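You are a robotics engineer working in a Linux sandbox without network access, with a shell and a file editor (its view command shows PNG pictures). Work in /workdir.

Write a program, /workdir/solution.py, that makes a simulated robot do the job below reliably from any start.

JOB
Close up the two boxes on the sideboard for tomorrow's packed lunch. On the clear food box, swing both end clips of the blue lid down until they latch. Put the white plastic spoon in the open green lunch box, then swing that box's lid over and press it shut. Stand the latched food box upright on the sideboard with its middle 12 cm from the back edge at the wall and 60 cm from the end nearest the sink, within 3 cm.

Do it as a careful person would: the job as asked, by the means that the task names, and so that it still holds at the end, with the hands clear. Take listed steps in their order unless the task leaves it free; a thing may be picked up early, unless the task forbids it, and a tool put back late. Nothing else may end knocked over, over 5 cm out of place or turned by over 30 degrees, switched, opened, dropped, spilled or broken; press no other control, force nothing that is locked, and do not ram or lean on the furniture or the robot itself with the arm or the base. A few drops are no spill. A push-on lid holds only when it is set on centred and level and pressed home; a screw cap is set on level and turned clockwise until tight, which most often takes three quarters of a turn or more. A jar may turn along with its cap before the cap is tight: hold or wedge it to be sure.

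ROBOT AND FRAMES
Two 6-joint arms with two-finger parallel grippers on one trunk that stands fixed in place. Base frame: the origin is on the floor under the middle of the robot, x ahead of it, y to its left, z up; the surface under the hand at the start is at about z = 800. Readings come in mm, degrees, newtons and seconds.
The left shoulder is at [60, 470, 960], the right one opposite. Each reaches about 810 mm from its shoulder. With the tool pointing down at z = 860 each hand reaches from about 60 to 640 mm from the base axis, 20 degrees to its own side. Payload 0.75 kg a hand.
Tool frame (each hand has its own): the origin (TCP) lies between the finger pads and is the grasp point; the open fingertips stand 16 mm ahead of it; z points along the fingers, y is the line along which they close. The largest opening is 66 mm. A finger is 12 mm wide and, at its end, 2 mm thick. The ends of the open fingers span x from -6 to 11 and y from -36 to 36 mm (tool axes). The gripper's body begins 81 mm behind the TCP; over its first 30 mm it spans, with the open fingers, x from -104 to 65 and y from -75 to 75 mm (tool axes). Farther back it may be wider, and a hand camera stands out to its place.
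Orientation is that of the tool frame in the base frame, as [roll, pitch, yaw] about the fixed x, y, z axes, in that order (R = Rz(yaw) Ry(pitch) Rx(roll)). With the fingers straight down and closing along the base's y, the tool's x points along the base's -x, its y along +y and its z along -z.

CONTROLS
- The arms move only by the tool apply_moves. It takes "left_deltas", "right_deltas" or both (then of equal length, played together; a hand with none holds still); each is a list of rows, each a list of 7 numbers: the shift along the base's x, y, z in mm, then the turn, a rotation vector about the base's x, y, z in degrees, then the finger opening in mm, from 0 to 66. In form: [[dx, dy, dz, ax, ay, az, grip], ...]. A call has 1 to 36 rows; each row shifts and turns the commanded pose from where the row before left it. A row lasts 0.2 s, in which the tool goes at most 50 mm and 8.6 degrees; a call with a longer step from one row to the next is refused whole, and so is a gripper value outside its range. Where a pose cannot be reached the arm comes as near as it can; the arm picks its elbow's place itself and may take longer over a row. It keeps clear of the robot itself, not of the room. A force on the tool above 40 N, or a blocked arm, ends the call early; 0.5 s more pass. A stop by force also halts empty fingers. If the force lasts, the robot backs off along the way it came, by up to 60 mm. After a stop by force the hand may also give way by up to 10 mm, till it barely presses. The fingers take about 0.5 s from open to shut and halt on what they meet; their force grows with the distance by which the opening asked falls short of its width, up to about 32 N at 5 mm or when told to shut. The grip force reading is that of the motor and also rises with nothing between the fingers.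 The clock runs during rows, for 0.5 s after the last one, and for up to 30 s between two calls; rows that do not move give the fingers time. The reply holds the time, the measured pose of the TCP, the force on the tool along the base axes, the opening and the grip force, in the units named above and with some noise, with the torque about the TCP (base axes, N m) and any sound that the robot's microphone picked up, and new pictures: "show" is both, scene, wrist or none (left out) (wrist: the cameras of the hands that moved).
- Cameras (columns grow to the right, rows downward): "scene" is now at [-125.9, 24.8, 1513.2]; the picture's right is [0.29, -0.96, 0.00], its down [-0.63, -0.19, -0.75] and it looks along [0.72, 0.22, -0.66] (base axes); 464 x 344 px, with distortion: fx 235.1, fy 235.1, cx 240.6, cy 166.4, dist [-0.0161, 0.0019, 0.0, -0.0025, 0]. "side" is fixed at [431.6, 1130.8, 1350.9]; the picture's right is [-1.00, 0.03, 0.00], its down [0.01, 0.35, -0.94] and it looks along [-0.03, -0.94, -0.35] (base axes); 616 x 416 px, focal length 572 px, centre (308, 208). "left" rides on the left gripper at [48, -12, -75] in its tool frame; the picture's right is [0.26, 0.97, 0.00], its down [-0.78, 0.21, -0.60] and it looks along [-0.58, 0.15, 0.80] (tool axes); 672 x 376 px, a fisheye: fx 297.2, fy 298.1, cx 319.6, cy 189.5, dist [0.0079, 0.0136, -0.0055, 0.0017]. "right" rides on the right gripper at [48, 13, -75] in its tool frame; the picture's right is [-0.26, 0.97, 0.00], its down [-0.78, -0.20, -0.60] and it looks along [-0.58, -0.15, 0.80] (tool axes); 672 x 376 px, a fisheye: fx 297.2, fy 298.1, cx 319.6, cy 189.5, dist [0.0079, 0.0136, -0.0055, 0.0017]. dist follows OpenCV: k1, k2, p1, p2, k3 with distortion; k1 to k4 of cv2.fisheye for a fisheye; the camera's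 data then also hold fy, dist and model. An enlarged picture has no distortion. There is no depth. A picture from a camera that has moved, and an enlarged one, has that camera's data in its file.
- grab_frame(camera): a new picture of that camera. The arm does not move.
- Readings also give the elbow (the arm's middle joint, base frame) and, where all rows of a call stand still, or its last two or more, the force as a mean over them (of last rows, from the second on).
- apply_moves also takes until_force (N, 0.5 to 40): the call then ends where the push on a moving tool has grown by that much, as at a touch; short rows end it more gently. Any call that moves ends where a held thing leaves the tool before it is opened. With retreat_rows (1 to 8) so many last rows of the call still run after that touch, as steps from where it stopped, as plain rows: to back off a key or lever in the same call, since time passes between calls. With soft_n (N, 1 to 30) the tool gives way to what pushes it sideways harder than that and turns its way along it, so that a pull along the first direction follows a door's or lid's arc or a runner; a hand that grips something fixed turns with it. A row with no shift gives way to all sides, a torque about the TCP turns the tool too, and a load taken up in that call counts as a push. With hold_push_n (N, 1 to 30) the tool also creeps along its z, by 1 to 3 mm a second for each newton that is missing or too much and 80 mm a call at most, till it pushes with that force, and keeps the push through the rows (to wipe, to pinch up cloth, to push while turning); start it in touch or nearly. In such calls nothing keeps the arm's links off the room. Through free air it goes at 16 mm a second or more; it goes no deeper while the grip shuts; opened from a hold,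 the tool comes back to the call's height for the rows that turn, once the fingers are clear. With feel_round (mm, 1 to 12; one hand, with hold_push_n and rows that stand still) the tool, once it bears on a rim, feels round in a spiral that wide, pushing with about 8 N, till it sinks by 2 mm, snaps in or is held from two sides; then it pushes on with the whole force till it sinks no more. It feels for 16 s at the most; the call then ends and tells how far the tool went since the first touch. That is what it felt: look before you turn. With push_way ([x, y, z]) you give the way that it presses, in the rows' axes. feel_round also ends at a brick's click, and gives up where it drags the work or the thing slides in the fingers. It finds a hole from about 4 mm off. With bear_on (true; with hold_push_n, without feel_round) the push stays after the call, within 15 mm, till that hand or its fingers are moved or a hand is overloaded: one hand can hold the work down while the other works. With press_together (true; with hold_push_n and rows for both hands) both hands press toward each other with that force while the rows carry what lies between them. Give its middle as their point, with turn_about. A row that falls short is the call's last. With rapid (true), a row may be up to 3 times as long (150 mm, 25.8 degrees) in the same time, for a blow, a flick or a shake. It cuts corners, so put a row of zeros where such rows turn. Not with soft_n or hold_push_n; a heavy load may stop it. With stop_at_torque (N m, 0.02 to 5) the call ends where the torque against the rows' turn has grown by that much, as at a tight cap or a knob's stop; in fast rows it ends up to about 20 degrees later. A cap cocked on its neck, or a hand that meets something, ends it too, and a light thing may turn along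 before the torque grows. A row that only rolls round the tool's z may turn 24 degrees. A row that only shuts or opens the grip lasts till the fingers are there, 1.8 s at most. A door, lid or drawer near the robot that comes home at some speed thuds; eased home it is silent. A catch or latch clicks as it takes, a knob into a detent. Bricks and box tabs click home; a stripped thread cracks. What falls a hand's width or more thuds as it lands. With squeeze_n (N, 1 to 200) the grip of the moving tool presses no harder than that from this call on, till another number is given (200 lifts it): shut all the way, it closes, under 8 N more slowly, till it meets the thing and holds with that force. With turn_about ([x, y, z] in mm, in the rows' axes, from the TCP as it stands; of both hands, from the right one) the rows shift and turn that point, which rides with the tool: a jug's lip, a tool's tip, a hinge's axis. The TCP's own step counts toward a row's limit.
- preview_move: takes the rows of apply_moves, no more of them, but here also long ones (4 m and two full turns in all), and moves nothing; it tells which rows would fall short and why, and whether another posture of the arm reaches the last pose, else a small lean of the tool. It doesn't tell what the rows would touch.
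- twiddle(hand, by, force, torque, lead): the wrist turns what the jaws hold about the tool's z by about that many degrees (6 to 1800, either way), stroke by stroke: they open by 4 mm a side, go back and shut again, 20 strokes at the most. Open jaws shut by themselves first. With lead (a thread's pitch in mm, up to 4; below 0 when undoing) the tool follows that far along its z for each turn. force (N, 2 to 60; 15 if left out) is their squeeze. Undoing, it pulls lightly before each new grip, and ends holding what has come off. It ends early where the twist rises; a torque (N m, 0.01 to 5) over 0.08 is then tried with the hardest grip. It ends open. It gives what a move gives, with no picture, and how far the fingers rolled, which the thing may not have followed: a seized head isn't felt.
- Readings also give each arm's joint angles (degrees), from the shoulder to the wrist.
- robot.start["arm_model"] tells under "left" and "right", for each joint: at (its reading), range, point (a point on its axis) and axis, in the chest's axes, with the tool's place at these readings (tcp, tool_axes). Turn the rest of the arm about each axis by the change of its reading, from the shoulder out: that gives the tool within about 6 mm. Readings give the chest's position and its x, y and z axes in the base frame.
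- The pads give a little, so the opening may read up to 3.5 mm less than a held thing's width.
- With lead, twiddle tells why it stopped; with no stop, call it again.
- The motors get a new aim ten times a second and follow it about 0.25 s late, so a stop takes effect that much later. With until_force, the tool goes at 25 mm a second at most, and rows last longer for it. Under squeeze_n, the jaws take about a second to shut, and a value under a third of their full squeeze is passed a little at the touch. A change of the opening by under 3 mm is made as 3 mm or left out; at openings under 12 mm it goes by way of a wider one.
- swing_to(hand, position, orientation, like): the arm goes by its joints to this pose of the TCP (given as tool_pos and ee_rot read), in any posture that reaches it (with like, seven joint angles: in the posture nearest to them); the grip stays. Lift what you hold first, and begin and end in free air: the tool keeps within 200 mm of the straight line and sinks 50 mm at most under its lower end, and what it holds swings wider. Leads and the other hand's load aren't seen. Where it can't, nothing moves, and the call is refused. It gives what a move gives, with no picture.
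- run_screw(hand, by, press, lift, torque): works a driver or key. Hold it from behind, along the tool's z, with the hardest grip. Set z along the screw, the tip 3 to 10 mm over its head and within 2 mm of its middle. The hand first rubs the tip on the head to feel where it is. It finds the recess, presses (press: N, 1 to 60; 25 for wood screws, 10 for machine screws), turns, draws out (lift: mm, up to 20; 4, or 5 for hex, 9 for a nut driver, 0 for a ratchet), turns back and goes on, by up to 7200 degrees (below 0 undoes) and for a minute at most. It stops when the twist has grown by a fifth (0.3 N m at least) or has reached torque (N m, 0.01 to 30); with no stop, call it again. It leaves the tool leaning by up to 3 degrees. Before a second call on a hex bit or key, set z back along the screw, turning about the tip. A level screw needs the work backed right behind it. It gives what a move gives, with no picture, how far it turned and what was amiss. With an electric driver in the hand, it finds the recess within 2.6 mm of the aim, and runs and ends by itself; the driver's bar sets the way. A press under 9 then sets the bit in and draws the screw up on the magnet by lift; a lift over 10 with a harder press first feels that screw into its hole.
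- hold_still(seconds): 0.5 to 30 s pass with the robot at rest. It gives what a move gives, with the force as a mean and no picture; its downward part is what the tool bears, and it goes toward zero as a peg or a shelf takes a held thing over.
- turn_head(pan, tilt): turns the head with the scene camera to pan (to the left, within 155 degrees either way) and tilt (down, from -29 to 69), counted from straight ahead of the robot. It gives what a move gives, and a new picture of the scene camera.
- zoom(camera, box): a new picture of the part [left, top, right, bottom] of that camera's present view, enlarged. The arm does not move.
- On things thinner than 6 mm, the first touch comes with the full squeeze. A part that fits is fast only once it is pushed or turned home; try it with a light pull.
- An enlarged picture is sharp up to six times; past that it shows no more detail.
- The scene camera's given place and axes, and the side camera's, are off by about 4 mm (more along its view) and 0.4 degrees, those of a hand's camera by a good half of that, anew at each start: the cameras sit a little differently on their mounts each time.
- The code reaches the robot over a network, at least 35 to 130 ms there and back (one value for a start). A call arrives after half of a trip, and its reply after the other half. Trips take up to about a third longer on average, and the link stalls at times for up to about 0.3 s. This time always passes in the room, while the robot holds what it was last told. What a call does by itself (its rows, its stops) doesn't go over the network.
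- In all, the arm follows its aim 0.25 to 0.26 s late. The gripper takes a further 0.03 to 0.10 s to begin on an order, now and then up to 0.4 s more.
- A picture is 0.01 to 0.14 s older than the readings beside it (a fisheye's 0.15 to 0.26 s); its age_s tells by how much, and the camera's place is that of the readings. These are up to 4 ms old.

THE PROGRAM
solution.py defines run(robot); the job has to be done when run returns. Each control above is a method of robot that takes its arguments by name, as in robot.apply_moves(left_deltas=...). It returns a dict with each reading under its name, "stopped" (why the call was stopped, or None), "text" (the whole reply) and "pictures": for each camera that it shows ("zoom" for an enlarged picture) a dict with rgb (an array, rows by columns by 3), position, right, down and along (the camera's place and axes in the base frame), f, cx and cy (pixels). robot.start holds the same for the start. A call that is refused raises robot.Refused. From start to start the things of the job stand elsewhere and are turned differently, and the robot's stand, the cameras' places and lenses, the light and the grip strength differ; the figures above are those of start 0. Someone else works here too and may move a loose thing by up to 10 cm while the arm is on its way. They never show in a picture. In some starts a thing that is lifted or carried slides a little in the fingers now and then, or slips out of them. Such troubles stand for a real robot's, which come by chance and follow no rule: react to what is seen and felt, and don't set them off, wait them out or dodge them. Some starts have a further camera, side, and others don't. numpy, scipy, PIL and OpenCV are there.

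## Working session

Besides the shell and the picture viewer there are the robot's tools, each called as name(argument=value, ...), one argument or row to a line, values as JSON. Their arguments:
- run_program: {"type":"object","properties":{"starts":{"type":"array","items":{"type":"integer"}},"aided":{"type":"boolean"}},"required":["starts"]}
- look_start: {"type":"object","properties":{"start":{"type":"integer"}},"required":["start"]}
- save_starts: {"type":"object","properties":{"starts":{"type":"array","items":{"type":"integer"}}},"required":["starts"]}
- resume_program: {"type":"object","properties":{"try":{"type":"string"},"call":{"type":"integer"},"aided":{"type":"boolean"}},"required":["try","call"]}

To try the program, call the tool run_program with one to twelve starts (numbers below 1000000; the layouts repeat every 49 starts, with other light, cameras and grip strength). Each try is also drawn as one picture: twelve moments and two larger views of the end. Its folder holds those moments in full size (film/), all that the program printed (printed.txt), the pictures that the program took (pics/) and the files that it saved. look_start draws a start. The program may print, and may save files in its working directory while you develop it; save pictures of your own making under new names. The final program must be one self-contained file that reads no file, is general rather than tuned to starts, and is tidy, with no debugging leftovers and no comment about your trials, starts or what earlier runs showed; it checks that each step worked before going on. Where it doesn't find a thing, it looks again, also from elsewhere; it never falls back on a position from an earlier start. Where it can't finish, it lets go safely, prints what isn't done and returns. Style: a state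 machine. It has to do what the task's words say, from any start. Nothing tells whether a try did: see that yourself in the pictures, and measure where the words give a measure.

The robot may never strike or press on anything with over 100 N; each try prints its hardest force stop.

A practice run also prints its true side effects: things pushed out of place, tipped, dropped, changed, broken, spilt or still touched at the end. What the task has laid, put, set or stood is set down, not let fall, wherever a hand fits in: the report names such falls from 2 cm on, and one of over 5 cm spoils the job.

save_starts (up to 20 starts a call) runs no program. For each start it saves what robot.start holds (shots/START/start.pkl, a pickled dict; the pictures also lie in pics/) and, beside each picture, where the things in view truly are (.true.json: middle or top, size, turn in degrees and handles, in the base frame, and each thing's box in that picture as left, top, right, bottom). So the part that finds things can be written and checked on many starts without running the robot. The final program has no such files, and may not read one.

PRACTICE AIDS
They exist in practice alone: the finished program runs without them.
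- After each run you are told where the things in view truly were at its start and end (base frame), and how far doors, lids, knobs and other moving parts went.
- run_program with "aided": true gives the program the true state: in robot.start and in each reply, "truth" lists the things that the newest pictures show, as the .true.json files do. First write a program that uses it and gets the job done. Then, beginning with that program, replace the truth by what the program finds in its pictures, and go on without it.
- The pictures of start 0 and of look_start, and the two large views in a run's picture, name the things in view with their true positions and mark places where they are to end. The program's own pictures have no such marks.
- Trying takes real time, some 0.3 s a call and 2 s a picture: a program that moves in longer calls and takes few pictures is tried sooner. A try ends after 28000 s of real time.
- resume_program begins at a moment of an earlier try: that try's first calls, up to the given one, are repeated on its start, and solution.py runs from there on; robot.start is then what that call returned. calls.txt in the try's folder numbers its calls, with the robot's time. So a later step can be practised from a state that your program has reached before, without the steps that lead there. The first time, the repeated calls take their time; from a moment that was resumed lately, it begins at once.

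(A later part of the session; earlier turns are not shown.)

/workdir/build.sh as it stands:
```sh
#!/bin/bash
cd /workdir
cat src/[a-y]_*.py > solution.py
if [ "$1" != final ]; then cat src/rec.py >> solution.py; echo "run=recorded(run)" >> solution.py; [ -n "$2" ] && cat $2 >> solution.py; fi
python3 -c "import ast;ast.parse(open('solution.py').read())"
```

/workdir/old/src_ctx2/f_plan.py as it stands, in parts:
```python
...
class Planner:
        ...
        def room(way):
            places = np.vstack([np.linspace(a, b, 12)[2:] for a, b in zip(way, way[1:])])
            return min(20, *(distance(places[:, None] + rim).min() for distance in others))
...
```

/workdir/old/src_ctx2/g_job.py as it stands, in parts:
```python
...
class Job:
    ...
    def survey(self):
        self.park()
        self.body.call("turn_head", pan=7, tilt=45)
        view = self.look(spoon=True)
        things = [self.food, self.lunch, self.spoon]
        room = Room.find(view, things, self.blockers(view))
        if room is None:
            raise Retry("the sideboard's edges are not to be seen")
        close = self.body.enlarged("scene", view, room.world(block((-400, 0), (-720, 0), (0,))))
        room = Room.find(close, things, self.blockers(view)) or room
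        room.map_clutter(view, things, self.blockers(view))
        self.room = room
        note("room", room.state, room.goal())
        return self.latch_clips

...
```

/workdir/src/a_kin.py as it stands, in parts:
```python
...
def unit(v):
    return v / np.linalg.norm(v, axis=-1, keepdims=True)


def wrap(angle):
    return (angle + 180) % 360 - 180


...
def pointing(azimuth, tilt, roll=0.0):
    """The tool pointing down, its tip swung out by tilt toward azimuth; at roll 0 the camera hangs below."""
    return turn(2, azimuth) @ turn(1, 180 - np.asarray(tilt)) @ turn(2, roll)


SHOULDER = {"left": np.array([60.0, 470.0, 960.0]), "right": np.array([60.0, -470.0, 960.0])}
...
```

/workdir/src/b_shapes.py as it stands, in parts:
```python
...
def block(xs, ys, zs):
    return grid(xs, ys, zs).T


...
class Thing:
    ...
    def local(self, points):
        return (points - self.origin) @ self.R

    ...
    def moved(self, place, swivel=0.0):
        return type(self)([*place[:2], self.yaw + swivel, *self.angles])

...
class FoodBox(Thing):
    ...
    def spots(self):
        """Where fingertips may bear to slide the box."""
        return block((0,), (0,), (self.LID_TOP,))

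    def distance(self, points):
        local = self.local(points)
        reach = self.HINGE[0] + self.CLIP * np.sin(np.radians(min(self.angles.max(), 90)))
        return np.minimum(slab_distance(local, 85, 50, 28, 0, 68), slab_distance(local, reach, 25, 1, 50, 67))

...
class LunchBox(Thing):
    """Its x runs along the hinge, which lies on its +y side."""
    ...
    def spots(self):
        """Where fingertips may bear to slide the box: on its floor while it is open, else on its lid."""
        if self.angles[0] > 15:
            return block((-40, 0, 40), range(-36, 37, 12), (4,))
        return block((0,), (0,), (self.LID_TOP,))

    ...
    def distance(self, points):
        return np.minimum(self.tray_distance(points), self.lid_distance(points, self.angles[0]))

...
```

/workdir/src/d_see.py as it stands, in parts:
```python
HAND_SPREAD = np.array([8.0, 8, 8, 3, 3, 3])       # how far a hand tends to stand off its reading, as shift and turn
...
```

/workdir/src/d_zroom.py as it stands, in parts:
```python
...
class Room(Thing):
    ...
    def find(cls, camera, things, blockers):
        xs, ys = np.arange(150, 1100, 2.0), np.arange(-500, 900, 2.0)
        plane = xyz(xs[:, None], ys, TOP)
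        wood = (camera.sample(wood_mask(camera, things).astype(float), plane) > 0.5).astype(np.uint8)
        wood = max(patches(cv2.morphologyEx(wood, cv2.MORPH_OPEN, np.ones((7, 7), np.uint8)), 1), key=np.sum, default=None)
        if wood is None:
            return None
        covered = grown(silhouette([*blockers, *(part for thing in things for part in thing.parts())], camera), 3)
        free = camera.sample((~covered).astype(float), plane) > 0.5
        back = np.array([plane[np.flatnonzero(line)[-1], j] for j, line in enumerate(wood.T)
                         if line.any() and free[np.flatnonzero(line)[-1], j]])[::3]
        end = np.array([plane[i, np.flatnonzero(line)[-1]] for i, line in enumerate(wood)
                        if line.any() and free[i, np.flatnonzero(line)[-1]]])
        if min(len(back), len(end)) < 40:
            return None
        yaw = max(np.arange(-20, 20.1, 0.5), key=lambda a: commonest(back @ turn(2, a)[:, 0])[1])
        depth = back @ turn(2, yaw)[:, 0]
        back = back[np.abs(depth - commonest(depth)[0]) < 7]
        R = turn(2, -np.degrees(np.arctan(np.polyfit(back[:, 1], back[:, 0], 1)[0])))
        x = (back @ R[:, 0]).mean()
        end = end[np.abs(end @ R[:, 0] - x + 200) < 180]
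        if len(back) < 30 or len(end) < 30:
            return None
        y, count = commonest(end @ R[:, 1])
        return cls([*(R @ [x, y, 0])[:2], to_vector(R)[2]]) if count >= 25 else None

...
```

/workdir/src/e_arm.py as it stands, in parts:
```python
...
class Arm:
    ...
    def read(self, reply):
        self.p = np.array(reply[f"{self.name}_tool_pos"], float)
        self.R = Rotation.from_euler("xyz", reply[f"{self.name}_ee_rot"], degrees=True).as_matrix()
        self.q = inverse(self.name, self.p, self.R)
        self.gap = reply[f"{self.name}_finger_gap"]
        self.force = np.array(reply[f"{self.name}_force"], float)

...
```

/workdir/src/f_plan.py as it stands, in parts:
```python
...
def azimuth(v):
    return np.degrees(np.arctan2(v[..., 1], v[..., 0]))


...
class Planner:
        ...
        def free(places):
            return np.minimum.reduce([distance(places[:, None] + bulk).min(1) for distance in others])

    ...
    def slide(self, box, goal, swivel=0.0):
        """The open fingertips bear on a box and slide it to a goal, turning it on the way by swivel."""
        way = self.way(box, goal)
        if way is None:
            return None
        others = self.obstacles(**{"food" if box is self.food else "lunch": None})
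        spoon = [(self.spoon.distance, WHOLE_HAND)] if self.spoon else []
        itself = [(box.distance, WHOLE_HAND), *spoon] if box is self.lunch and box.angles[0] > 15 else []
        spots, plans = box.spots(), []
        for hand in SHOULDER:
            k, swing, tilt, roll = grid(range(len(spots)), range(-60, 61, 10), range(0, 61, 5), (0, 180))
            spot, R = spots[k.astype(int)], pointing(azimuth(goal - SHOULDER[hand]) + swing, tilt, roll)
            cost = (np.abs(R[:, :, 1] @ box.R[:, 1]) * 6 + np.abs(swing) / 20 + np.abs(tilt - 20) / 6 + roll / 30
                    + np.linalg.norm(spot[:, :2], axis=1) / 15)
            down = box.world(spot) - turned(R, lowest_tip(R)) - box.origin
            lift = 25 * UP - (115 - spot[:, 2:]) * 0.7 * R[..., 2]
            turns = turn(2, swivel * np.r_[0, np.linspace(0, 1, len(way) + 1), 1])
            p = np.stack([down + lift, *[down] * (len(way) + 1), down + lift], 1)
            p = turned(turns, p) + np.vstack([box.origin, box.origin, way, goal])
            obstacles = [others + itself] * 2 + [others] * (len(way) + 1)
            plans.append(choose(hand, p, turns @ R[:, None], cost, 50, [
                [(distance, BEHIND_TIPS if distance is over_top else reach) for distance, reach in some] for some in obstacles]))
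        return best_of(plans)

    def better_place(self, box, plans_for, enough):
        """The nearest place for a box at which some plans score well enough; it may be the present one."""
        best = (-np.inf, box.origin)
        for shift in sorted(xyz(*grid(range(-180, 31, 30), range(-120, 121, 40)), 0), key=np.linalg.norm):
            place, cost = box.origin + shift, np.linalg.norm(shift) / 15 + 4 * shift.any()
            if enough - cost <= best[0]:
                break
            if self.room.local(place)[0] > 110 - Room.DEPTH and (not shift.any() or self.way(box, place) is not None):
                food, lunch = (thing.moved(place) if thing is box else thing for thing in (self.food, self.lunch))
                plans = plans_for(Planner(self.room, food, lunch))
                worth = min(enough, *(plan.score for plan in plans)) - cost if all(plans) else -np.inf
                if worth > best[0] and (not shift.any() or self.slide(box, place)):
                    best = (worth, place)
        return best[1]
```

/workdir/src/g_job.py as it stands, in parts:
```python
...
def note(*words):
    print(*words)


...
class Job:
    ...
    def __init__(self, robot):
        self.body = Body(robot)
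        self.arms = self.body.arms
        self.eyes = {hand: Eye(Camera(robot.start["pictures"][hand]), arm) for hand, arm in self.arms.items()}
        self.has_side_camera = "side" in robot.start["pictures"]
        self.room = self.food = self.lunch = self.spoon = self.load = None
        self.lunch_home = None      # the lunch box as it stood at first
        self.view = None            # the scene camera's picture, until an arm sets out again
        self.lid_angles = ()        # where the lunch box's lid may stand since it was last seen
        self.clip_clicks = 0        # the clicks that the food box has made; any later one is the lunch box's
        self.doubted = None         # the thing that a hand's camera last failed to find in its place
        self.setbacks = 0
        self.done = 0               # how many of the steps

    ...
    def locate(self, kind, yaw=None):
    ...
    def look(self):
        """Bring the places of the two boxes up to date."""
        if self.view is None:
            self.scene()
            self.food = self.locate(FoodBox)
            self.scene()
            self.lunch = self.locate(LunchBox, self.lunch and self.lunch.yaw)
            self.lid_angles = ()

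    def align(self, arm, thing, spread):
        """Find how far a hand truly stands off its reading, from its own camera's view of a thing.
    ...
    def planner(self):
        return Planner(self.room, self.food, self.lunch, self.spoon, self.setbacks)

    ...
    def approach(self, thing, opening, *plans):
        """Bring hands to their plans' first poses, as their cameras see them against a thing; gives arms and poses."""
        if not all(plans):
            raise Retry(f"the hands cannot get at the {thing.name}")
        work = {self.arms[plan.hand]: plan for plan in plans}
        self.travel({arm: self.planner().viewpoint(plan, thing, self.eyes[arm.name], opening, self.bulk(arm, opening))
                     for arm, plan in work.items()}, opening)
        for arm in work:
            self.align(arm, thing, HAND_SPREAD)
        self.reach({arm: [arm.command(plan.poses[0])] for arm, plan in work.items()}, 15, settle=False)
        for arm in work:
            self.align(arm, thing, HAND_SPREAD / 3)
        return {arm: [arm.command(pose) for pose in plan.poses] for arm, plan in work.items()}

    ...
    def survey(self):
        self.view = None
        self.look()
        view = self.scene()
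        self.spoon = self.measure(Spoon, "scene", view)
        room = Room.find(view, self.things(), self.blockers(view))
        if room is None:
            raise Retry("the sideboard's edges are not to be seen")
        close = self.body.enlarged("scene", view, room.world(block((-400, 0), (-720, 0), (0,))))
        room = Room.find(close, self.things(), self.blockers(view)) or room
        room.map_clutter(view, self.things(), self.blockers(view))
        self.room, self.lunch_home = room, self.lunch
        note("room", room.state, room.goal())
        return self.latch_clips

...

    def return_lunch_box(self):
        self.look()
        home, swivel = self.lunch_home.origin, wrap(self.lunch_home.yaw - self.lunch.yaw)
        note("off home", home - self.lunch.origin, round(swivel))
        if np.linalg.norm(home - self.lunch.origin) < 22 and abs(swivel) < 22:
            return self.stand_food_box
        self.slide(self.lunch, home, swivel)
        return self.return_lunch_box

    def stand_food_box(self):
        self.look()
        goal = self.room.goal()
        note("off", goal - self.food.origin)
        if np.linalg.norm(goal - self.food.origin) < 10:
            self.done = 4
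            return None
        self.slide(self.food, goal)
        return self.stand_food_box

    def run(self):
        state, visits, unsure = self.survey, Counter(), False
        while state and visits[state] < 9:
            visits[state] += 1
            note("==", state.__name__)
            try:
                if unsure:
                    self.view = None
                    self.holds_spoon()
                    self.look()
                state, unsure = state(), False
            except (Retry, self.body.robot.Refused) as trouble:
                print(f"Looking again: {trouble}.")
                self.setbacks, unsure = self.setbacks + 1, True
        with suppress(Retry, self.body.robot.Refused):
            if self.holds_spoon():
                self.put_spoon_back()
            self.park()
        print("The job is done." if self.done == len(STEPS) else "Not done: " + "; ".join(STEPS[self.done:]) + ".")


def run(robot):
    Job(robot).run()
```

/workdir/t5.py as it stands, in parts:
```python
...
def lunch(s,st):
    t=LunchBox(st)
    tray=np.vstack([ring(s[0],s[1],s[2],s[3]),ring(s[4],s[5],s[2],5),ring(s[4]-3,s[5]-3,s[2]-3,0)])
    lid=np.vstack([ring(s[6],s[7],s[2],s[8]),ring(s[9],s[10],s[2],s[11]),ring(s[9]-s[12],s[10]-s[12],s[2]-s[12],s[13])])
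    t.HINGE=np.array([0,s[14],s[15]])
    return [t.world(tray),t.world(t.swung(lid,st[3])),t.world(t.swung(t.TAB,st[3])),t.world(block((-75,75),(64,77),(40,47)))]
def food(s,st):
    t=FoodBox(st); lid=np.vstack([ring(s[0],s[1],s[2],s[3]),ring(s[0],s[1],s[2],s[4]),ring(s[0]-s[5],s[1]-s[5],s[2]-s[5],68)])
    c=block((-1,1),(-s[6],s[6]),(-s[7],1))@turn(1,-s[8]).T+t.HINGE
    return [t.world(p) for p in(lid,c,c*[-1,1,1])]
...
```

View /workdir/runs/025_start223/film.png

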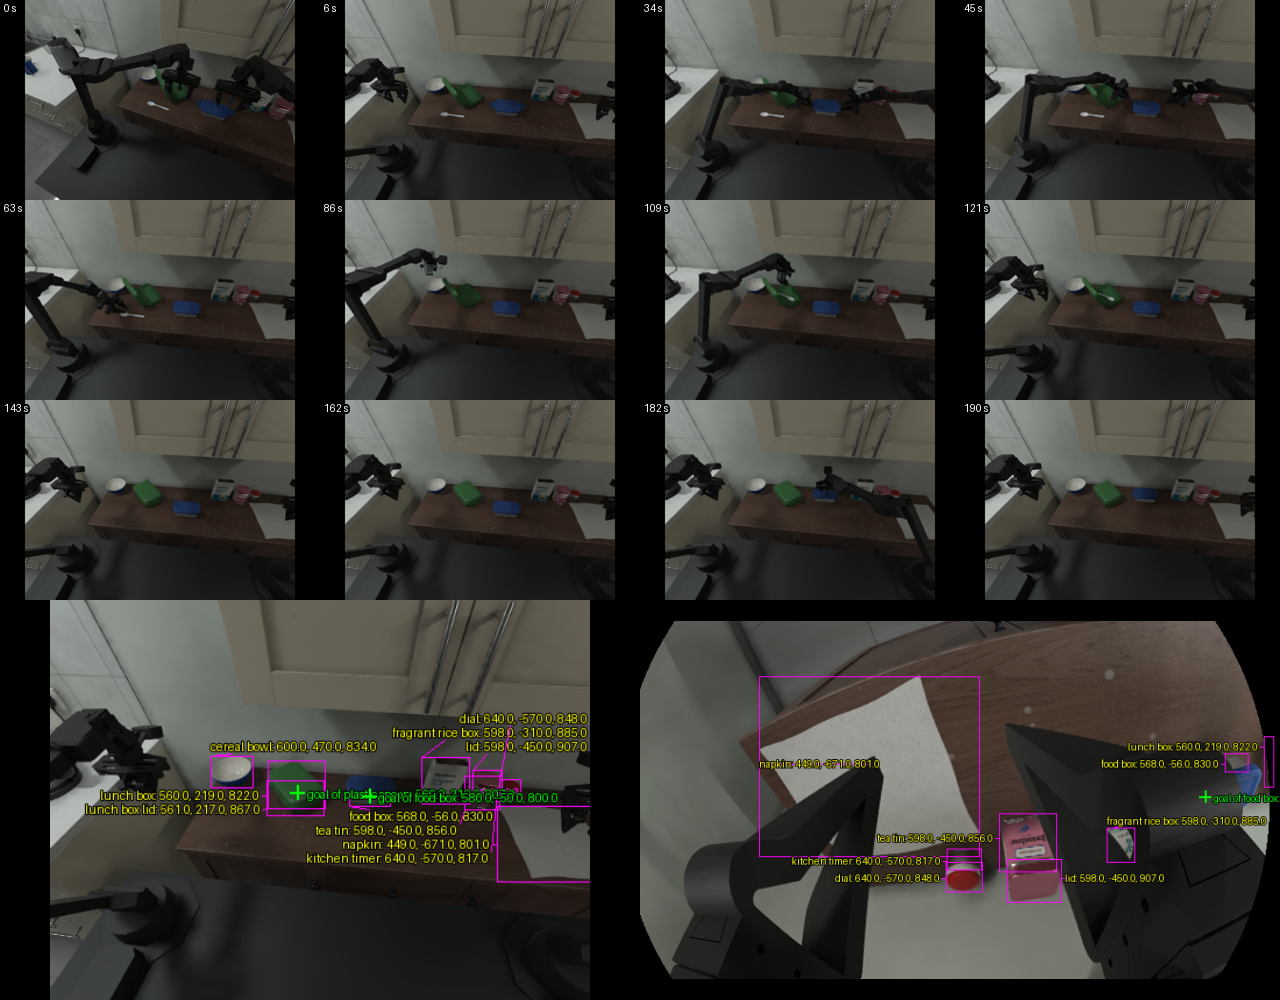

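```bash
cd /workdir && python3 - <<'E'
s=open('src/d_zroom.py').read()
s=s.replace("        x = (back @ R[:, 0]).mean()\n","        x = (back @ R[:, 0]).mean() + 5         # the wood mask ends a little short of the wall\n")
open('src/d_zroom.py','w').write(s)

s=open('src/b_shapes.py').read()
s=s.replace('''        """Where fingertips may bear to slide the box."""
        return block((0,), (0,), (self.LID_TOP,))''','''        """Where fingertips may bear to slide the box."""
        return block((0,), range(-24, 25, 12), (self.LID_TOP,))''')
s=s.replace('''            return block((-40, 0, 40), range(-36, 37, 12), (4,))
        return block((0,), (0,), (self.LID_TOP,))''','''            return block((-40, 0, 40), range(-36, 37, 12), (4,))
        return block((-40, 0, 40), (-30, 0, 30), (self.LID_TOP,))''')
open('src/b_shapes.py','w').write(s)

s=open('src/f_plan.py').read()
s=s.replace('''        """The open fingertips bear on a box and slide it to a goal, turning it on the way by swivel."""''',
'''        """The open fingertips bear on a box and slide it to a goal, turning it on the way by swivel.

        Past a tilt of 40 degrees the fingers bear with their smooth backs, and ahead of its middle they would tip the box.
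        """''')
s=s.replace('''range(-60, 61, 10), range(0, 61, 5), (0, 180))
            spot, R = spots[k.astype(int)], pointing(azimuth(goal - SHOULDER[hand]) + swing, tilt, roll)
            cost = (np.abs(R[:, :, 1] @ box.R[:, 1]) * 6 + np.abs(swing) / 20 + np.abs(tilt - 20) / 6 + roll / 30
                    + np.linalg.norm(spot[:, :2], axis=1) / 15)''','''range(-60, 61, 10), range(0, 41, 4), (0, 180))
            spot, R = spots[k.astype(int)], pointing(azimuth(goal - SHOULDER[hand]) + swing, tilt, roll)
            ahead = np.maximum(spot @ unit(box.local(goal) + 1e-6), 0) * spot[:, 2] / 70
            cost = (np.abs(R[:, :, 1] @ box.R[:, 1]) * 6 + np.abs(swing) / 20 + np.abs(tilt - 20) / 6 + roll / 30
                    + np.maximum(tilt - 32, 0) / 2 + np.linalg.norm(spot[:, :2], axis=1) / 15 + (ahead / 4) ** 2)''')
s=s.replace('''    def better_place(self, box''','''    def clear_of_goal(self, place):
        """The nearest place to this one at which the lunch box leaves the food box's goal free."""
        bulk, away = self.food.moved(self.room.goal()).bulk(), self.room.R[:, 1] * np.sign((place - self.room.goal())[1])
        while self.lunch.moved(place).distance(bulk).min() < 20:
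            place = place + 10 * away
        return place

    def better_place(self, box''')
open('src/f_plan.py','w').write(s)

s=open('src/g_job.py').read()
s=s.replace('''        self.lunch_home = None      # the lunch box as it stood at first
''','''        self.lunch_home = None      # the lunch box as it would stand if the robot had not moved it
        self.lunch_handled = False  # whether a hand has been at it since it was last seen
''')
s=s.replace('''        self.setbacks = 0
        self.done''','''        self.visits = Counter()     # how often each state has been entered
        self.setbacks = 0
        self.done''')
s=s.replace('''            self.lunch = self.locate(LunchBox, self.lunch and self.lunch.yaw)
            self.lid_angles = ()
''','''            before, self.lunch = self.lunch, self.locate(LunchBox, self.lunch and self.lunch.yaw)
            if not self.lunch_handled:
                self.lunch_home = LunchBox(self.lunch_home.state + self.lunch.state - before.state) if before else self.lunch
            self.lunch_handled, self.lid_angles = False, ()
''')
s=s.replace("        self.room, self.lunch_home = room, self.lunch\n","        self.room = room\n")
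s=s.replace('''        for arm in work:
            self.align(arm, thing, HAND_SPREAD / 3)
''','''        for arm in work:
            self.align(arm, thing, HAND_SPREAD / 3)
        self.lunch_handled |= thing is self.lunch
''')
a=s.index('    def return_lunch_box(self):'); b=s.index('    def run(self):')
s=s[:a]+'''    def return_lunch_box(self):
        self.look()
        home, swivel = self.planner().clear_of_goal(self.lunch_home.origin), wrap(self.lunch_home.yaw - self.lunch.yaw)
        note("off home", home - self.lunch.origin, round(swivel))
        if np.linalg.norm(home - self.lunch.origin) < (15 if self.visits[self.return_lunch_box] == 1 else 35) and abs(swivel) < 22:
            return self.stand_food_box
        if self.visits[self.return_lunch_box] > 4:
            print("The lunch box is not back in its place.")
            return self.stand_food_box
        self.slide(self.lunch, home, swivel)
        return self.return_lunch_box

    def stand_food_box(self):
        self.look()
        goal = self.room.goal()
        note("off", goal - self.food.origin)
        if np.linalg.norm(goal - self.food.origin) < min(6 + 3 * self.visits[self.stand_food_box], 22):
            self.done = 4
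            return None
        self.slide(self.food, goal)
        return self.stand_food_box

'''+s[b:]
s=s.replace('''        state, visits, unsure = self.survey, Counter(), False
        while state and visits[state] < 9:
            visits[state] += 1''','''        state, unsure = self.survey, False
        while state and self.visits[state] < 9:
            self.visits[state] += 1''')
open('src/g_job.py','w').write(s)
E
./build.sh; cat t14.py
```

```text
from t7 import *
for s in (list(map(int,sys.argv[1:]))):
    R,F,L,S=world(s); P=Planner(R,F,L,S); t0=time.time(); o='%2d Fx%d y%4d'%(s,F.origin[0],L.yaw)
    pl=P.better_place(F,Planner.clips,28); P.food=F.moved(pl); c=P.clips()
    o+=' food %s %s'%((pl-F.origin)[:2].round(),[x and round(x.score) for x in c]); P.food=FoodBox([*pl[:2],F.yaw,0,0])
    P.spoon=Spoon([*L.world([0,-5,0])[:2],L.yaw+10]); pl=P.better_place(L,Planner.lid_pushes,22)
    sl=np.linalg.norm(pl-L.origin)>1 and P.slide(L,pl); P.lunch=L.moved(pl); p,=P.lid_pushes()
    o+=' lunch %s %s push %s'%((pl-L.origin)[:2].round(),d(sl) if sl else '',d(p))
    if p: o+=' facing %.2f'%(p.poses[0][1][:,2]@L.R@turn(0,-105)@-UP)
    P.spoon=None; P.lunch=LunchBox([*pl[:2],L.yaw,0])
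    if sl: o+=' back '+d(P.slide(P.lunch,L.origin))
    P.lunch=LunchBox([*L.state[:3],0]); o+=' stand '+d(P.slide(P.food,R.goal()))
    print(o,'%.0fs'%(time.time()-t0),flush=True)
```

```bash
cd /workdir && (python3 t14.py 0 1 2 3 4 5 6 7 8 9 10 11 12 13 14 15 16 17 18 > a.txt 2>&1 &) ; timeout 560 python3 t14.py 19 20 21 22 24 25 26 27 29 30 31 32 33 35 36 37 38 39 > b.txt 2>&1; sleep 5; cat a.txt b.txt | sed 's/  */ /g; s/\. / /g; s/\.\]/]/g; s/facing [-0-9.]* //'
```

```text
 0 Fx450 y -87 food [0 0] [34, 34] lunch [-120 40] l 23 c13( 7,24) push l 22 c22( -78,65) back l 36 c22( 1,20) stand r 33 c22( 19,32) 11s
 1 Fx550 y-102 food [-30 40] [29, 34] lunch [-120 40] l 16 c 8( -13,24) push l -1 c12( -78,75) back l 36 c22( -10,24) stand r 32 c22( 17,32) 7s
 2 Fx450 y -89 food [0 0] [30, 34] lunch [-90 0] l 22 c13( 5,24) push l 22 c21( -90,75) back l 36 c22( 1,20) stand r 36 c22( 2,20) 7s
 3 Fx500 y 88 food [-30 -40] [27, 34] lunch [0 0] push l 35 c22( 33,75) stand r 33 c22( 13,28) 5s
 4 Fx550 y -20 food [-30 40] [29, 34] lunch [0 0] push l 33 c22( -71,65) stand r 32 c22( 17,32) 4s
 5 Fx500 y 80 food [-60 -40] [27, 34] lunch [0 0] push l 35 c22( 30,75) stand r 33 c22( 13,28) 6s
 6 Fx450 y 97 food [-60 -40] [28, 34] lunch [0 0] push l 35 c22( 41,65) stand r 36 c22( 2,20) 7s
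 7 Fx450 y-179 food [-30 0] [29, 34] lunch [0 0] push r 29 c22( 82,75) stand r 33 c22( 19,32) 3s
 8 Fx500 y 90 food [-60 -80] [19, 34] lunch [0 0] push l 35 c22( 23,75) stand r 35 c22( -1,28) 9s
 9 Fx500 y 86 food [30 0] [28, 28] lunch [0 0] push l 35 c22( 36,75) stand r 27 c22( 17,36) 3s
10 Fx450 y 5 food [0 0] [31, 34] lunch [0 0] push l 35 c22( -71,65) stand r 36 c22( 2,20) 2s
11 Fx500 y-154 food [-30 40] [29, 34] lunch [0 0] push r 23 c22( 67,75) stand r 33 c22( 23,32) 4s
12 Fx500 y 1 food [0 0] [29, 34] lunch [0 0] push l 35 c22( -65,65) stand r 33 c22( 23,32) 2s
13 Fx550 y 152 food [-60 80] [27, 34] lunch [0 0] push l 29 c22( -4,75) stand r 32 c22( 17,32) 7s
14 Fx450 y 2 food [-30 -40] [29, 34] lunch [0 0] push l 35 c22( -76,65) stand r 36 c22( 2,20) 4s
15 Fx500 y 122 food [-60 -40] [29, 34] lunch [0 0] push l 35 c22( 51,55) stand r 27 c22( 17,36) 5s
16 Fx500 y 90 food [30 40] [23, 29] lunch [0 0] push l 35 c22( 42,65) stand r 33 c22( 23,32) 8s
17 Fx500 y 37 food [0 0] [33, 34] lunch [0 0] push l 35 c22( -56,65) stand r 33 c22( 23,32) 2s
19 Fx450 y 90 food [30 40] [24, 29] lunch [0 0] push l 35 c22( 35,65) stand r 36 c22( 2,20) 8s
20 Fx450 y 3 food [0 0] [31, 34] lunch [0 0] push l 35 c22( -71,65) stand r 36 c22( 2,20) 2s
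21 Fx450 y 117 food [-60 -80] [31, 34] lunch [0 0] push l 35 c22( 46,55) stand r 33 c22( 19,28) 8s
22 Fx450 y 27 food [0 0] [31, 34] lunch [0 0] push l 35 c22( -64,65) stand r 35 c22( 6,24) 2s
24 Fx450 y -12 food [0 0] [31, 34] lunch [0 0] push l 35 c22( -68,65) stand r 36 c22( 2,20) 2s
25 Fx550 y 64 food [-60 0] [28, 34] lunch [0 0] push l 35 c22( 16,75) stand r 31 c22( 7,32) 5s
26 Fx500 y -31 food [-30 40] [29, 34] lunch [0 0] push l 33 c21( -71,55) stand r 36 c22( 15,20) 4s
27 Fx450 y 41 food [0 0] [33, 34] lunch [0 0] push l 35 c22( -57,65) stand r 33 c22( 19,32) 2s
29 Fx500 y 88 food [-60 -40] [29, 34] lunch [0 0] push l 35 c22( 28,75) stand r 35 c22( -1,28) 6s
30 Fx500 y-150 food [0 0] [25, 34] lunch [0 0] push r 32 c22( 78,65) stand r 35 c22( -1,28) 2s
31 Fx450 y-102 food [0 0] [31, 34] lunch [-120 40] l 19 c 7( -6,16) push l 22 c22( -96,45) back l 37 c22( -12,20) stand r 33 c22( 19,32) 13s
32 Fx500 y 96 food [-60 -80] [22, 34] lunch [0 0] push l 35 c22( 27,75) stand r 33 c22( 3,32) 8s
33 Fx450 y 92 food [ 0 -40] [29, 34] lunch [0 0] push l 35 c22( 35,75) stand r 33 c22( 19,32) 4s
35 Fx500 y -91 food [0 0] [29, 34] lunch [-120 40] l 20 c10( 3,20) push l 22 c22( -82,65) back l 36 c22( -4,20) stand r 33 c22( 23,32) 8s
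36 Fx450 y 178 food [-30 -40] [29, 34] lunch [0 0] push r 29 c22( 80,75) stand r 36 c22( 2,20) 4s
37 Fx500 y 149 food [-60 -40] [24, 34] lunch [0 0] push l 34 c22( 10,65) stand r 35 c22( -1,28) 8s
38 Fx500 y 12 food [0 0] [33, 34] lunch [0 0] push l 35 c22( -58,65) stand r 33 c22( 23,32) 2s
39 Fx500 y 179 food [-60 40] [34, 34] lunch [0 0] push r 27 c22( 78,75) stand r 33 c22( 23,32) 5s
```

run_program(
  starts=[221,205,197,196,199,200,203,207,211,212],
  aided=true,
)

```text
start 221: the program ran to its end; ended at 274 s after 128 calls; force stops 0; side effects: none; picture: runs/027_start221/film.png
truly, at the start (base frame, mm): left food box clip middle [550.0, -267.0, 863.0], turned to 100.0 degrees (shut 0.0, open 100.0); right food box clip middle [550.0, -73.0, 863.0], turned to 100.0 degrees (shut 0.0, open 100.0); plastic spoon middle [415.0, 82.0, 806.0], turned -96.0 degrees; lunch box middle [614.0, 158.0, 821.0], turned 64.0 degrees; lunch box lid middle [513.0, 206.0, 910.0], turned to 105.0 degrees (shut 0.0, open 105.0); food box middle [550.0, -170.0, 830.0], turned 90.0 degrees; napkin middle [549.0, -771.0, 801.0], its own corners [[397.0, -631.0, 801.0], [409.0, -912.0, 802.0], [692.0, -906.0, 801.0], [681.0, -624.0, 801.0]], 100% lying open
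truly, at the end (base frame, mm): left food box clip middle [676.0, -233.0, 852.0], turned to 0.0 degrees (shut 0.0, open 100.0); right food box clip middle [671.0, -63.0, 852.0], turned to 0.0 degrees (shut 0.0, open 100.0); plastic spoon middle [631.0, 153.0, 810.0], turned -115.0 degrees; lunch box middle [611.0, 160.0, 822.0], turned 64.0 degrees; lunch box lid middle [614.0, 159.0, 867.0], turned to -0.0 degrees (shut 0.0, open 105.0); food box middle [673.0, -148.0, 830.0], turned 92.0 degrees; sideboard top top [588.0, -250.0, 800.0], turned -90.0 degrees; kettle switch middle [401.0, 853.0, 948.0], turned to 0.0 degrees (shut 0.0, open 14.0)
truly, parts that move: left food box clip turns from 0 (shut) to 100 (open) degrees: 100 at the start, -0 to 100 on the way, 0 at the end; right food box clip turns from 0 (shut) to 100 (open) degrees: 100 at the start, -0 to 100 on the way, 0 at the end; lunch box lid turns from 0 (shut) to 105 (open) degrees: 105 at the start, -0 to 105 on the way, -0 at the end; kettle switch turns from 0 (shut) to 14 (open) degrees: 0 at the start, 0 to 0 on the way, 0 at the end; top sideboard drawer slides from 0 (shut) to 308 (open) mm: 0 at the start, 0 to 0 on the way, 0 at the end; dial turns from 0 (shut) to 355 (open) degrees: 0 at the start, 0 to 0 on the way, 0 at the end; middle sideboard drawer slides from 0 (shut) to 308 (open) mm: 0 at the start, 0 to 0 on the way, 0 at the end; left sideboard door turns from 0 (shut) to 108 (open) degrees: 0 at the start, 0 to 0 on the way, 0 at the end

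start 205: the program ran to its end; ended at 314 s after 140 calls; force stops 0; side effects: none; picture: runs/027_start205/film.png
truly, at the start (base frame, mm): left food box clip middle [500.0, -167.0, 863.0], turned to 100.0 degrees (shut 0.0, open 100.0); right food box clip middle [500.0, 27.0, 863.0], turned to 100.0 degrees (shut 0.0, open 100.0); plastic spoon middle [403.0, 226.0, 806.0], turned 133.0 degrees; lunch box middle [572.0, 238.0, 821.0], turned 86.0 degrees; lunch box lid middle [460.0, 245.0, 910.0], turned to 105.0 degrees (shut 0.0, open 105.0); food box middle [500.0, -70.0, 830.0], turned 90.0 degrees; sideboard top top [538.0, -150.0, 800.0], turned -90.0 degrees; lid middle [500.0, -70.0, 859.0], turned 90.0 degrees
truly, at the end (base frame, mm): left food box clip middle [618.0, -130.0, 852.0], turned to 0.0 degrees (shut 0.0, open 100.0); right food box clip middle [618.0, 40.0, 852.0], turned to 0.0 degrees (shut 0.0, open 100.0); plastic spoon middle [570.0, 242.0, 810.0], turned 108.0 degrees; lunch box middle [573.0, 238.0, 822.0], turned 86.0 degrees; lunch box lid middle [576.0, 238.0, 867.0], turned to -0.0 degrees (shut 0.0, open 105.0); food box middle [618.0, -45.0, 830.0], turned 90.0 degrees; sideboard top top [538.0, -150.0, 800.0], turned -90.0 degrees; napkin middle [499.0, -671.0, 801.0], its own corners [[347.0, -531.0, 801.0], [359.0, -812.0, 802.0], [642.0, -806.0, 801.0], [631.0, -524.0, 801.0]], 100% lying open; lid middle [648.0, -450.0, 907.0], turned -95.0 degrees; tea tin middle [648.0, -450.0, 856.0], turned -95.0 degrees; cereal bowl middle [650.0, 470.0, 834.0], turned 90.0 degrees
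truly, parts that move: left food box clip turns from 0 (shut) to 100 (open) degrees: 100 at the start, -0 to 100 on the way, 0 at the end; right food box clip turns from 0 (shut) to 100 (open) degrees: 100 at the start, 0 to 100 on the way, 0 at the end; lunch box lid turns from 0 (shut) to 105 (open) degrees: 105 at the start, -0 to 105 on the way, -0 at the end; top sideboard drawer slides from 0 (shut) to 308 (open) mm: 0 at the start, 0 to 0 on the way, 0 at the end; dial turns from 0 (shut) to 355 (open) degrees: 0 at the start, 0 to 0 on the way, 0 at the end; middle sideboard drawer slides from 0 (shut) to 308 (open) mm: 0 at the start, 0 to 0 on the way, 0 at the end; left sideboard door turns from 0 (shut) to 108 (open) degrees: 0 at the start, 0 to 0 on the way, 0 at the end

start 197: the program ran to its end; ended at 144 s after 89 calls; force stops 0; side effects: none; picture: runs/027_start197/film.png
truly, at the start (base frame, mm): left food box clip middle [550.0, -267.0, 863.0], turned to 100.0 degrees (shut 0.0, open 100.0); right food box clip middle [550.0, -72.0, 863.0], turned to 100.0 degrees (shut 0.0, open 100.0); plastic spoon middle [419.0, 143.0, 806.0], turned 118.0 degrees; lunch box middle [609.0, 147.0, 821.0], turned -102.0 degrees; lunch box lid middle [718.0, 124.0, 910.0], turned to 105.0 degrees (shut 0.0, open 105.0); food box middle [550.0, -170.0, 830.0], turned 90.0 degrees; napkin middle [550.0, -771.0, 801.0], its own corners [[397.0, -631.0, 801.0], [409.0, -912.0, 802.0], [693.0, -905.0, 801.0], [681.0, -624.0, 801.0]], 100% lying open; lid middle [550.0, -170.0, 859.0], turned 90.0 degrees
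truly, at the end (base frame, mm): left food box clip middle [517.0, -220.0, 852.0], turned to 0.0 degrees (shut 0.0, open 100.0); right food box clip middle [516.0, -50.0, 852.0], turned to 0.0 degrees (shut 0.0, open 100.0); plastic spoon middle [620.0, 144.0, 810.0], turned -101.0 degrees; lunch box middle [608.0, 147.0, 821.0], turned -102.0 degrees; lunch box lid middle [717.0, 124.0, 910.0], turned to 105.0 degrees (shut 0.0, open 105.0); food box middle [517.0, -135.0, 830.0], turned 90.0 degrees; sideboard top top [588.0, -250.0, 800.0], turned -90.0 degrees; kettle switch middle [401.0, 853.0, 948.0], turned to 0.0 degrees (shut 0.0, open 14.0)
truly, parts that move: left food box clip turns from 0 (shut) to 100 (open) degrees: 100 at the start, -0 to 100 on the way, 0 at the end; right food box clip turns from 0 (shut) to 100 (open) degrees: 100 at the start, -0 to 100 on the way, 0 at the end; lunch box lid turns from 0 (shut) to 105 (open) degrees: 105 at the start, 105 to 105 on the way, 105 at the end; kettle switch turns from 0 (shut) to 14 (open) degrees: 0 at the start, 0 to 0 on the way, 0 at the end; top sideboard drawer slides from 0 (shut) to 308 (open) mm: 0 at the start, 0 to 0 on the way, 0 at the end; left sideboard door turns from 0 (shut) to 108 (open) degrees: 0 at the start, 0 to 0 on the way, 0 at the end

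start 196: the simulator could not run this start; take another

start 199: the program ran to its end; ended at 266 s after 122 calls; force stops 0; side effects: none; picture: runs/027_start199/film.png
truly, at the start (base frame, mm): left food box clip middle [500.0, -217.0, 863.0], turned to 100.0 degrees (shut 0.0, open 100.0); right food box clip middle [500.0, -23.0, 863.0], turned to 100.0 degrees (shut 0.0, open 100.0); plastic spoon middle [393.0, 137.0, 806.0], turned -139.0 degrees; lunch box middle [587.0, 198.0, 821.0], turned 88.0 degrees; lunch box lid middle [475.0, 201.0, 910.0], turned to 105.0 degrees (shut 0.0, open 105.0); food box middle [500.0, -120.0, 830.0], turned 90.0 degrees; lid middle [500.0, -120.0, 859.0], turned 90.0 degrees
truly, at the end (base frame, mm): left food box clip middle [599.0, -189.0, 852.0], turned to 0.0 degrees (shut 0.0, open 100.0); right food box clip middle [639.0, -24.0, 852.0], turned to 0.0 degrees (shut 0.0, open 100.0); plastic spoon middle [590.0, 204.0, 810.0], turned 98.0 degrees; lunch box middle [587.0, 198.0, 822.0], turned 88.0 degrees; lunch box lid middle [590.0, 198.0, 867.0], turned to -0.0 degrees (shut 0.0, open 105.0); food box middle [619.0, -106.0, 830.0], turned 76.0 degrees; sideboard top top [538.0, -200.0, 800.0], turned -90.0 degrees; lid middle [648.0, -500.0, 907.0], turned -95.0 degrees; napkin middle [499.0, -721.0, 801.0], its own corners [[347.0, -581.0, 801.0], [359.0, -862.0, 802.0], [642.0, -856.0, 801.0], [631.0, -574.0, 801.0]], 100% lying open; tea tin middle [648.0, -500.0, 856.0], turned -95.0 degrees; kettle switch middle [351.0, 903.0, 948.0], turned to 0.0 degrees (shut 0.0, open 14.0); fragrant rice box middle [648.0, -360.0, 885.0], turned -90.0 degrees
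truly, parts that move: left food box clip turns from 0 (shut) to 100 (open) degrees: 100 at the start, -0 to 100 on the way, 0 at the end; right food box clip turns from 0 (shut) to 100 (open) degrees: 100 at the start, -0 to 100 on the way, 0 at the end; lunch box lid turns from 0 (shut) to 105 (open) degrees: 105 at the start, -0 to 105 on the way, -0 at the end; kettle switch turns from 0 (shut) to 14 (open) degrees: 0 at the start, 0 to 0 on the way, 0 at the end; top sideboard drawer slides from 0 (shut) to 308 (open) mm: 0 at the start, 0 to 0 on the way, 0 at the end; dial turns from 0 (shut) to 355 (open) degrees: 0 at the start, 0 to 0 on the way, 0 at the end; left sideboard door turns from 0 (shut) to 108 (open) degrees: 0 at the start, 0 to 0 on the way, 0 at the end

start 200: the program ran to its end; ended at 190 s after 102 calls; force stops 0; side effects: none; picture: runs/027_start200/film.png
truly, at the start (base frame, mm): left food box clip middle [550.0, -267.0, 863.0], turned to 100.0 degrees (shut 0.0, open 100.0); right food box clip middle [550.0, -73.0, 863.0], turned to 100.0 degrees (shut 0.0, open 100.0); plastic spoon middle [440.0, 218.0, 806.0], turned 20.0 degrees; lunch box middle [664.0, 181.0, 821.0], turned -20.0 degrees; lunch box lid middle [701.0, 286.0, 910.0], turned to 105.0 degrees (shut 0.0, open 105.0); food box middle [550.0, -170.0, 830.0], turned 90.0 degrees; napkin middle [549.0, -771.0, 801.0], its own corners [[397.0, -631.0, 801.0], [409.0, -912.0, 802.0], [692.0, -906.0, 801.0], [681.0, -624.0, 801.0]], 100% lying open
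truly, at the end (base frame, mm): left food box clip middle [674.0, -234.0, 852.0], turned to 0.0 degrees (shut 0.0, open 100.0); right food box clip middle [671.0, -64.0, 852.0], turned to 0.0 degrees (shut 0.0, open 100.0); plastic spoon middle [647.0, 172.0, 810.0], turned -31.0 degrees; lunch box middle [654.0, 189.0, 822.0], turned -21.0 degrees; lunch box lid middle [653.0, 187.0, 867.0], turned to -0.0 degrees (shut 0.0, open 105.0); food box middle [673.0, -149.0, 830.0], turned 91.0 degrees; sideboard top top [588.0, -250.0, 800.0], turned -90.0 degrees; kettle switch middle [401.0, 853.0, 948.0], turned to 0.0 degrees (shut 0.0, open 14.0)
truly, parts that move: left food box clip turns from 0 (shut) to 100 (open) degrees: 100 at the start, -0 to 100 on the way, 0 at the end; right food box clip turns from 0 (shut) to 100 (open) degrees: 100 at the start, -0 to 100 on the way, 0 at the end; lunch box lid turns from 0 (shut) to 105 (open) degrees: 105 at the start, -0 to 105 on the way, -0 at the end; kettle switch turns from 0 (shut) to 14 (open) degrees: 0 at the start, 0 to 0 on the way, 0 at the end; top sideboard drawer slides from 0 (shut) to 308 (open) mm: 0 at the start, 0 to 0 on the way, 0 at the end; middle sideboard drawer slides from 0 (shut) to 308 (open) mm: 0 at the start, 0 to 0 on the way, 0 at the end; left sideboard door turns from 0 (shut) to 108 (open) degrees: 0 at the start, 0 to 0 on the way, 0 at the end

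start 203: the program ran to its end; ended at 219 s after 110 calls; force stops 0; side effects: none; picture: runs/027_start203/film.png
truly, at the start (base frame, mm): left food box clip middle [450.0, -167.0, 863.0], turned to 100.0 degrees (shut 0.0, open 100.0); right food box clip middle [450.0, 28.0, 863.0], turned to 100.0 degrees (shut 0.0, open 100.0); plastic spoon middle [368.0, 388.0, 806.0], turned -2.0 degrees; lunch box middle [559.0, 163.0, 821.0], turned -179.0 degrees; lunch box lid middle [562.0, 51.0, 910.0], turned to 105.0 degrees (shut 0.0, open 105.0); food box middle [450.0, -70.0, 830.0], turned 90.0 degrees; lid middle [450.0, -70.0, 859.0], turned 90.0 degrees; fragrant rice box middle [598.0, -310.0, 885.0], turned -90.0 degrees
truly, at the end (base frame, mm): left food box clip middle [572.0, -133.0, 852.0], turned to 0.0 degrees (shut 0.0, open 100.0); right food box clip middle [580.0, 37.0, 852.0], turned to 0.0 degrees (shut 0.0, open 100.0); plastic spoon middle [561.0, 163.0, 810.0], turned 13.0 degrees; lunch box middle [557.0, 160.0, 821.0], turned -177.0 degrees; lunch box lid middle [557.0, 163.0, 867.0], turned to -0.0 degrees (shut 0.0, open 105.0); food box middle [576.0, -48.0, 830.0], turned 88.0 degrees; sideboard top top [488.0, -150.0, 800.0], turned -90.0 degrees; lid middle [598.0, -450.0, 907.0], turned -95.0 degrees; napkin middle [450.0, -671.0, 801.0], its own corners [[297.0, -531.0, 801.0], [309.0, -812.0, 802.0], [593.0, -805.0, 801.0], [581.0, -524.0, 801.0]], 100% lying open; tea tin middle [598.0, -450.0, 856.0], turned -95.0 degrees; cereal bowl middle [600.0, 470.0, 834.0], turned 90.0 degrees; fragrant rice box middle [598.0, -310.0, 885.0], turned -90.0 degrees; dial middle [640.0, -570.0, 848.0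], turned to 0.0 degrees (shut 0.0, open 355.0)
truly, parts that move: left food box clip turns from 0 (shut) to 100 (open) degrees: 100 at the start, -0 to 100 on the way, 0 at the end; right food box clip turns from 0 (shut) to 100 (open) degrees: 100 at the start, -0 to 100 on the way, 0 at the end; lunch box lid turns from 0 (shut) to 105 (open) degrees: 105 at the start, -0 to 105 on the way, -0 at the end; dial turns from 0 (shut) to 355 (open) degrees: 0 at the start, 0 to 0 on the way, 0 at the end; top sideboard drawer slides from 0 (shut) to 308 (open) mm: 0 at the start, 0 to 0 on the way, 0 at the end; left sideboard door turns from 0 (shut) to 108 (open) degrees: 0 at the start, 0 to 0 on the way, 0 at the end

start 207: the program ran to its end; ended at 214 s after 108 calls; force stops 0; side effects: none; picture: runs/027_start207/film.png
truly, at the start (base frame, mm): left food box clip middle [500.0, -217.0, 863.0], turned to 100.0 degrees (shut 0.0, open 100.0); right food box clip middle [500.0, -23.0, 863.0], turned to 100.0 degrees (shut 0.0, open 100.0); plastic spoon middle [384.0, 106.0, 806.0], turned 69.0 degrees; lunch box middle [573.0, 178.0, 821.0], turned -154.0 degrees; lunch box lid middle [621.0, 77.0, 910.0], turned to 105.0 degrees (shut 0.0, open 105.0); food box middle [500.0, -120.0, 830.0], turned 90.0 degrees; sideboard top top [538.0, -200.0, 800.0], turned -90.0 degrees; lid middle [500.0, -120.0, 859.0], turned 90.0 degrees; fragrant rice box middle [648.0, -360.0, 885.0], turned -90.0 degrees
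truly, at the end (base frame, mm): left food box clip middle [627.0, -185.0, 852.0], turned to 0.0 degrees (shut 0.0, open 100.0); right food box clip middle [619.0, -15.0, 852.0], turned to 0.0 degrees (shut 0.0, open 100.0); plastic spoon middle [571.0, 173.0, 810.0], turned 46.0 degrees; lunch box middle [574.0, 177.0, 822.0], turned -154.0 degrees; lunch box lid middle [573.0, 179.0, 867.0], turned to -0.0 degrees (shut 0.0, open 105.0); food box middle [623.0, -100.0, 830.0], turned 93.0 degrees; sideboard top top [538.0, -200.0, 800.0], turned -90.0 degrees; lid middle [648.0, -500.0, 907.0], turned -95.0 degrees; napkin middle [499.0, -721.0, 801.0], its own corners [[347.0, -581.0, 801.0], [359.0, -862.0, 802.0], [642.0, -856.0, 801.0], [631.0, -574.0, 801.0]], 100% lying open; tea tin middle [648.0, -500.0, 856.0], turned -95.0 degrees; fragrant rice box middle [648.0, -360.0, 885.0], turned -90.0 degrees; kettle switch middle [351.0, 903.0, 948.0], turned to 0.0 degrees (shut 0.0, open 14.0)
truly, parts that move: left food box clip turns from 0 (shut) to 100 (open) degrees: 100 at the start, -0 to 100 on the way, 0 at the end; right food box clip turns from 0 (shut) to 100 (open) degrees: 100 at the start, -0 to 100 on the way, 0 at the end; lunch box lid turns from 0 (shut) to 105 (open) degrees: 105 at the start, -0 to 105 on the way, -0 at the end; kettle switch turns from 0 (shut) to 14 (open) degrees: 0 at the start, 0 to 0 on the way, 0 at the end; top sideboard drawer slides from 0 (shut) to 308 (open) mm: 0 at the start, 0 to 0 on the way, 0 at the end; middle sideboard drawer slides from 0 (shut) to 308 (open) mm: 0 at the start, 0 to 0 on the way, 0 at the end; left sideboard door turns from 0 (shut) to 108 (open) degrees: 0 at the start, 0 to 0 on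 the way, 0 at the end

start 211: the program ran to its end; ended at 218 s after 100 calls; force stops 0; side effects: none; picture: runs/027_start211/film.png
truly, at the start (base frame, mm): left food box clip middle [500.0, -167.0, 863.0], turned to 100.0 degrees (shut 0.0, open 100.0); right food box clip middle [500.0, 27.0, 863.0], turned to 100.0 degrees (shut 0.0, open 100.0); plastic spoon middle [375.0, 174.0, 806.0], turned -104.0 degrees; lunch box middle [573.0, 246.0, 821.0], turned 122.0 degrees; lunch box lid middle [478.0, 187.0, 910.0], turned to 105.0 degrees (shut 0.0, open 105.0); food box middle [500.0, -70.0, 830.0], turned 90.0 degrees; sideboard top top [538.0, -150.0, 800.0], turned -90.0 degrees; lid middle [500.0, -70.0, 859.0], turned 90.0 degrees
truly, at the end (base frame, mm): left food box clip middle [624.0, -132.0, 852.0], turned to 0.0 degrees (shut 0.0, open 100.0); right food box clip middle [622.0, 38.0, 852.0], turned to 0.0 degrees (shut 0.0, open 100.0); plastic spoon middle [564.0, 230.0, 810.0], turned 102.0 degrees; lunch box middle [575.0, 245.0, 821.0], turned 122.0 degrees; lunch box lid middle [577.0, 247.0, 867.0], turned to -0.0 degrees (shut 0.0, open 105.0); food box middle [623.0, -47.0, 830.0], turned 91.0 degrees; sideboard top top [538.0, -150.0, 800.0], turned -90.0 degrees; napkin middle [499.0, -671.0, 801.0], its own corners [[347.0, -531.0, 801.0], [359.0, -812.0, 802.0], [642.0, -806.0, 801.0], [631.0, -524.0, 801.0]], 100% lying open; lid middle [648.0, -450.0, 907.0], turned -95.0 degrees; tea tin middle [648.0, -450.0, 856.0], turned -95.0 degrees
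truly, parts that move: left food box clip turns from 0 (shut) to 100 (open) degrees: 100 at the start, -0 to 100 on the way, 0 at the end; right food box clip turns from 0 (shut) to 100 (open) degrees: 100 at the start, -0 to 100 on the way, 0 at the end; lunch box lid turns from 0 (shut) to 105 (open) degrees: 105 at the start, -0 to 105 on the way, -0 at the end; top sideboard drawer slides from 0 (shut) to 308 (open) mm: 0 at the start, 0 to 0 on the way, 0 at the end; dial turns from 0 (shut) to 355 (open) degrees: 0 at the start, 0 to 0 on the way, 0 at the end; left sideboard door turns from 0 (shut) to 108 (open) degrees: 0 at the start, 0 to 0 on the way, 0 at the end

start 212: the program ran to its end; ended at 248 s after 130 calls; force stops 0; side effects: none; picture: runs/027_start212/film.png
truly, at the start (base frame, mm): left food box clip middle [500.0, -217.0, 863.0], turned to 100.0 degrees (shut 0.0, open 100.0); right food box clip middle [500.0, -23.0, 863.0], turned to 100.0 degrees (shut 0.0, open 100.0); plastic spoon middle [366.0, 290.0, 806.0], turned -67.0 degrees; lunch box middle [540.0, 160.0, 821.0], turned 90.0 degrees; lunch box lid middle [428.0, 160.0, 910.0], turned to 105.0 degrees (shut 0.0, open 105.0); food box middle [500.0, -120.0, 830.0], turned 90.0 degrees; napkin middle [499.0, -721.0, 801.0], its own corners [[347.0, -581.0, 801.0], [359.0, -862.0, 802.0], [642.0, -856.0, 801.0], [631.0, -574.0, 801.0]], 100% lying open; lid middle [500.0, -120.0, 859.0], turned 90.0 degrees; lid middle [648.0, -500.0, 907.0], turned -95.0 degrees; dial middle [690.0, -620.0, 848.0], turned to 0.0 degrees (shut 0.0, open 355.0); tea tin middle [648.0, -500.0, 856.0], turned -95.0 degrees
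truly, at the end (base frame, mm): left food box clip middle [629.0, -194.0, 852.0], turned to 0.0 degrees (shut 0.0, open 100.0); right food box clip middle [616.0, -24.0, 852.0], turned to 0.0 degrees (shut 0.0, open 100.0); plastic spoon middle [532.0, 173.0, 810.0], turned -96.0 degrees; lunch box middle [544.0, 173.0, 822.0], turned 93.0 degrees; lunch box lid middle [547.0, 173.0, 867.0], turned to -0.0 degrees (shut 0.0, open 105.0); food box middle [623.0, -109.0, 830.0], turned 94.0 degrees; sideboard top top [538.0, -200.0, 800.0], turned -90.0 degrees; lid middle [648.0, -500.0, 907.0], turned -95.0 degrees; napkin middle [499.0, -721.0, 801.0], its own corners [[347.0, -581.0, 801.0], [359.0, -862.0, 802.0], [642.0, -856.0, 801.0], [631.0, -574.0, 801.0]], 100% lying open; kettle switch middle [351.0, 903.0, 948.0], turned to 0.0 degrees (shut 0.0, open 14.0); tea tin middle [648.0, -500.0, 856.0], turned -95.0 degrees; fragrant rice box middle [648.0, -360.0, 885.0], turned -90.0 degrees
truly, parts that move: left food box clip turns from 0 (shut) to 100 (open) degrees: 100 at the start, -0 to 100 on the way, 0 at the end; right food box clip turns from 0 (shut) to 100 (open) degrees: 100 at the start, -0 to 100 on the way, 0 at the end; lunch box lid turns from 0 (shut) to 105 (open) degrees: 105 at the start, -0 to 105 on the way, -0 at the end; dial turns from 0 (shut) to 355 (open) degrees: 0 at the start, 0 to 0 on the way, 0 at the end; kettle switch turns from 0 (shut) to 14 (open) degrees: 0 at the start, 0 to 0 on the way, 0 at the end; top sideboard drawer slides from 0 (shut) to 308 (open) mm: 0 at the start, 0 to 0 on the way, 0 at the end; middle sideboard drawer slides from 0 (shut) to 308 (open) mm: 0 at the start, 0 to 0 on the way, 0 at the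 end; left sideboard door turns from 0 (shut) to 108 (open) degrees: 0 at the start, 0 to 0 on the way, 0 at the end
```

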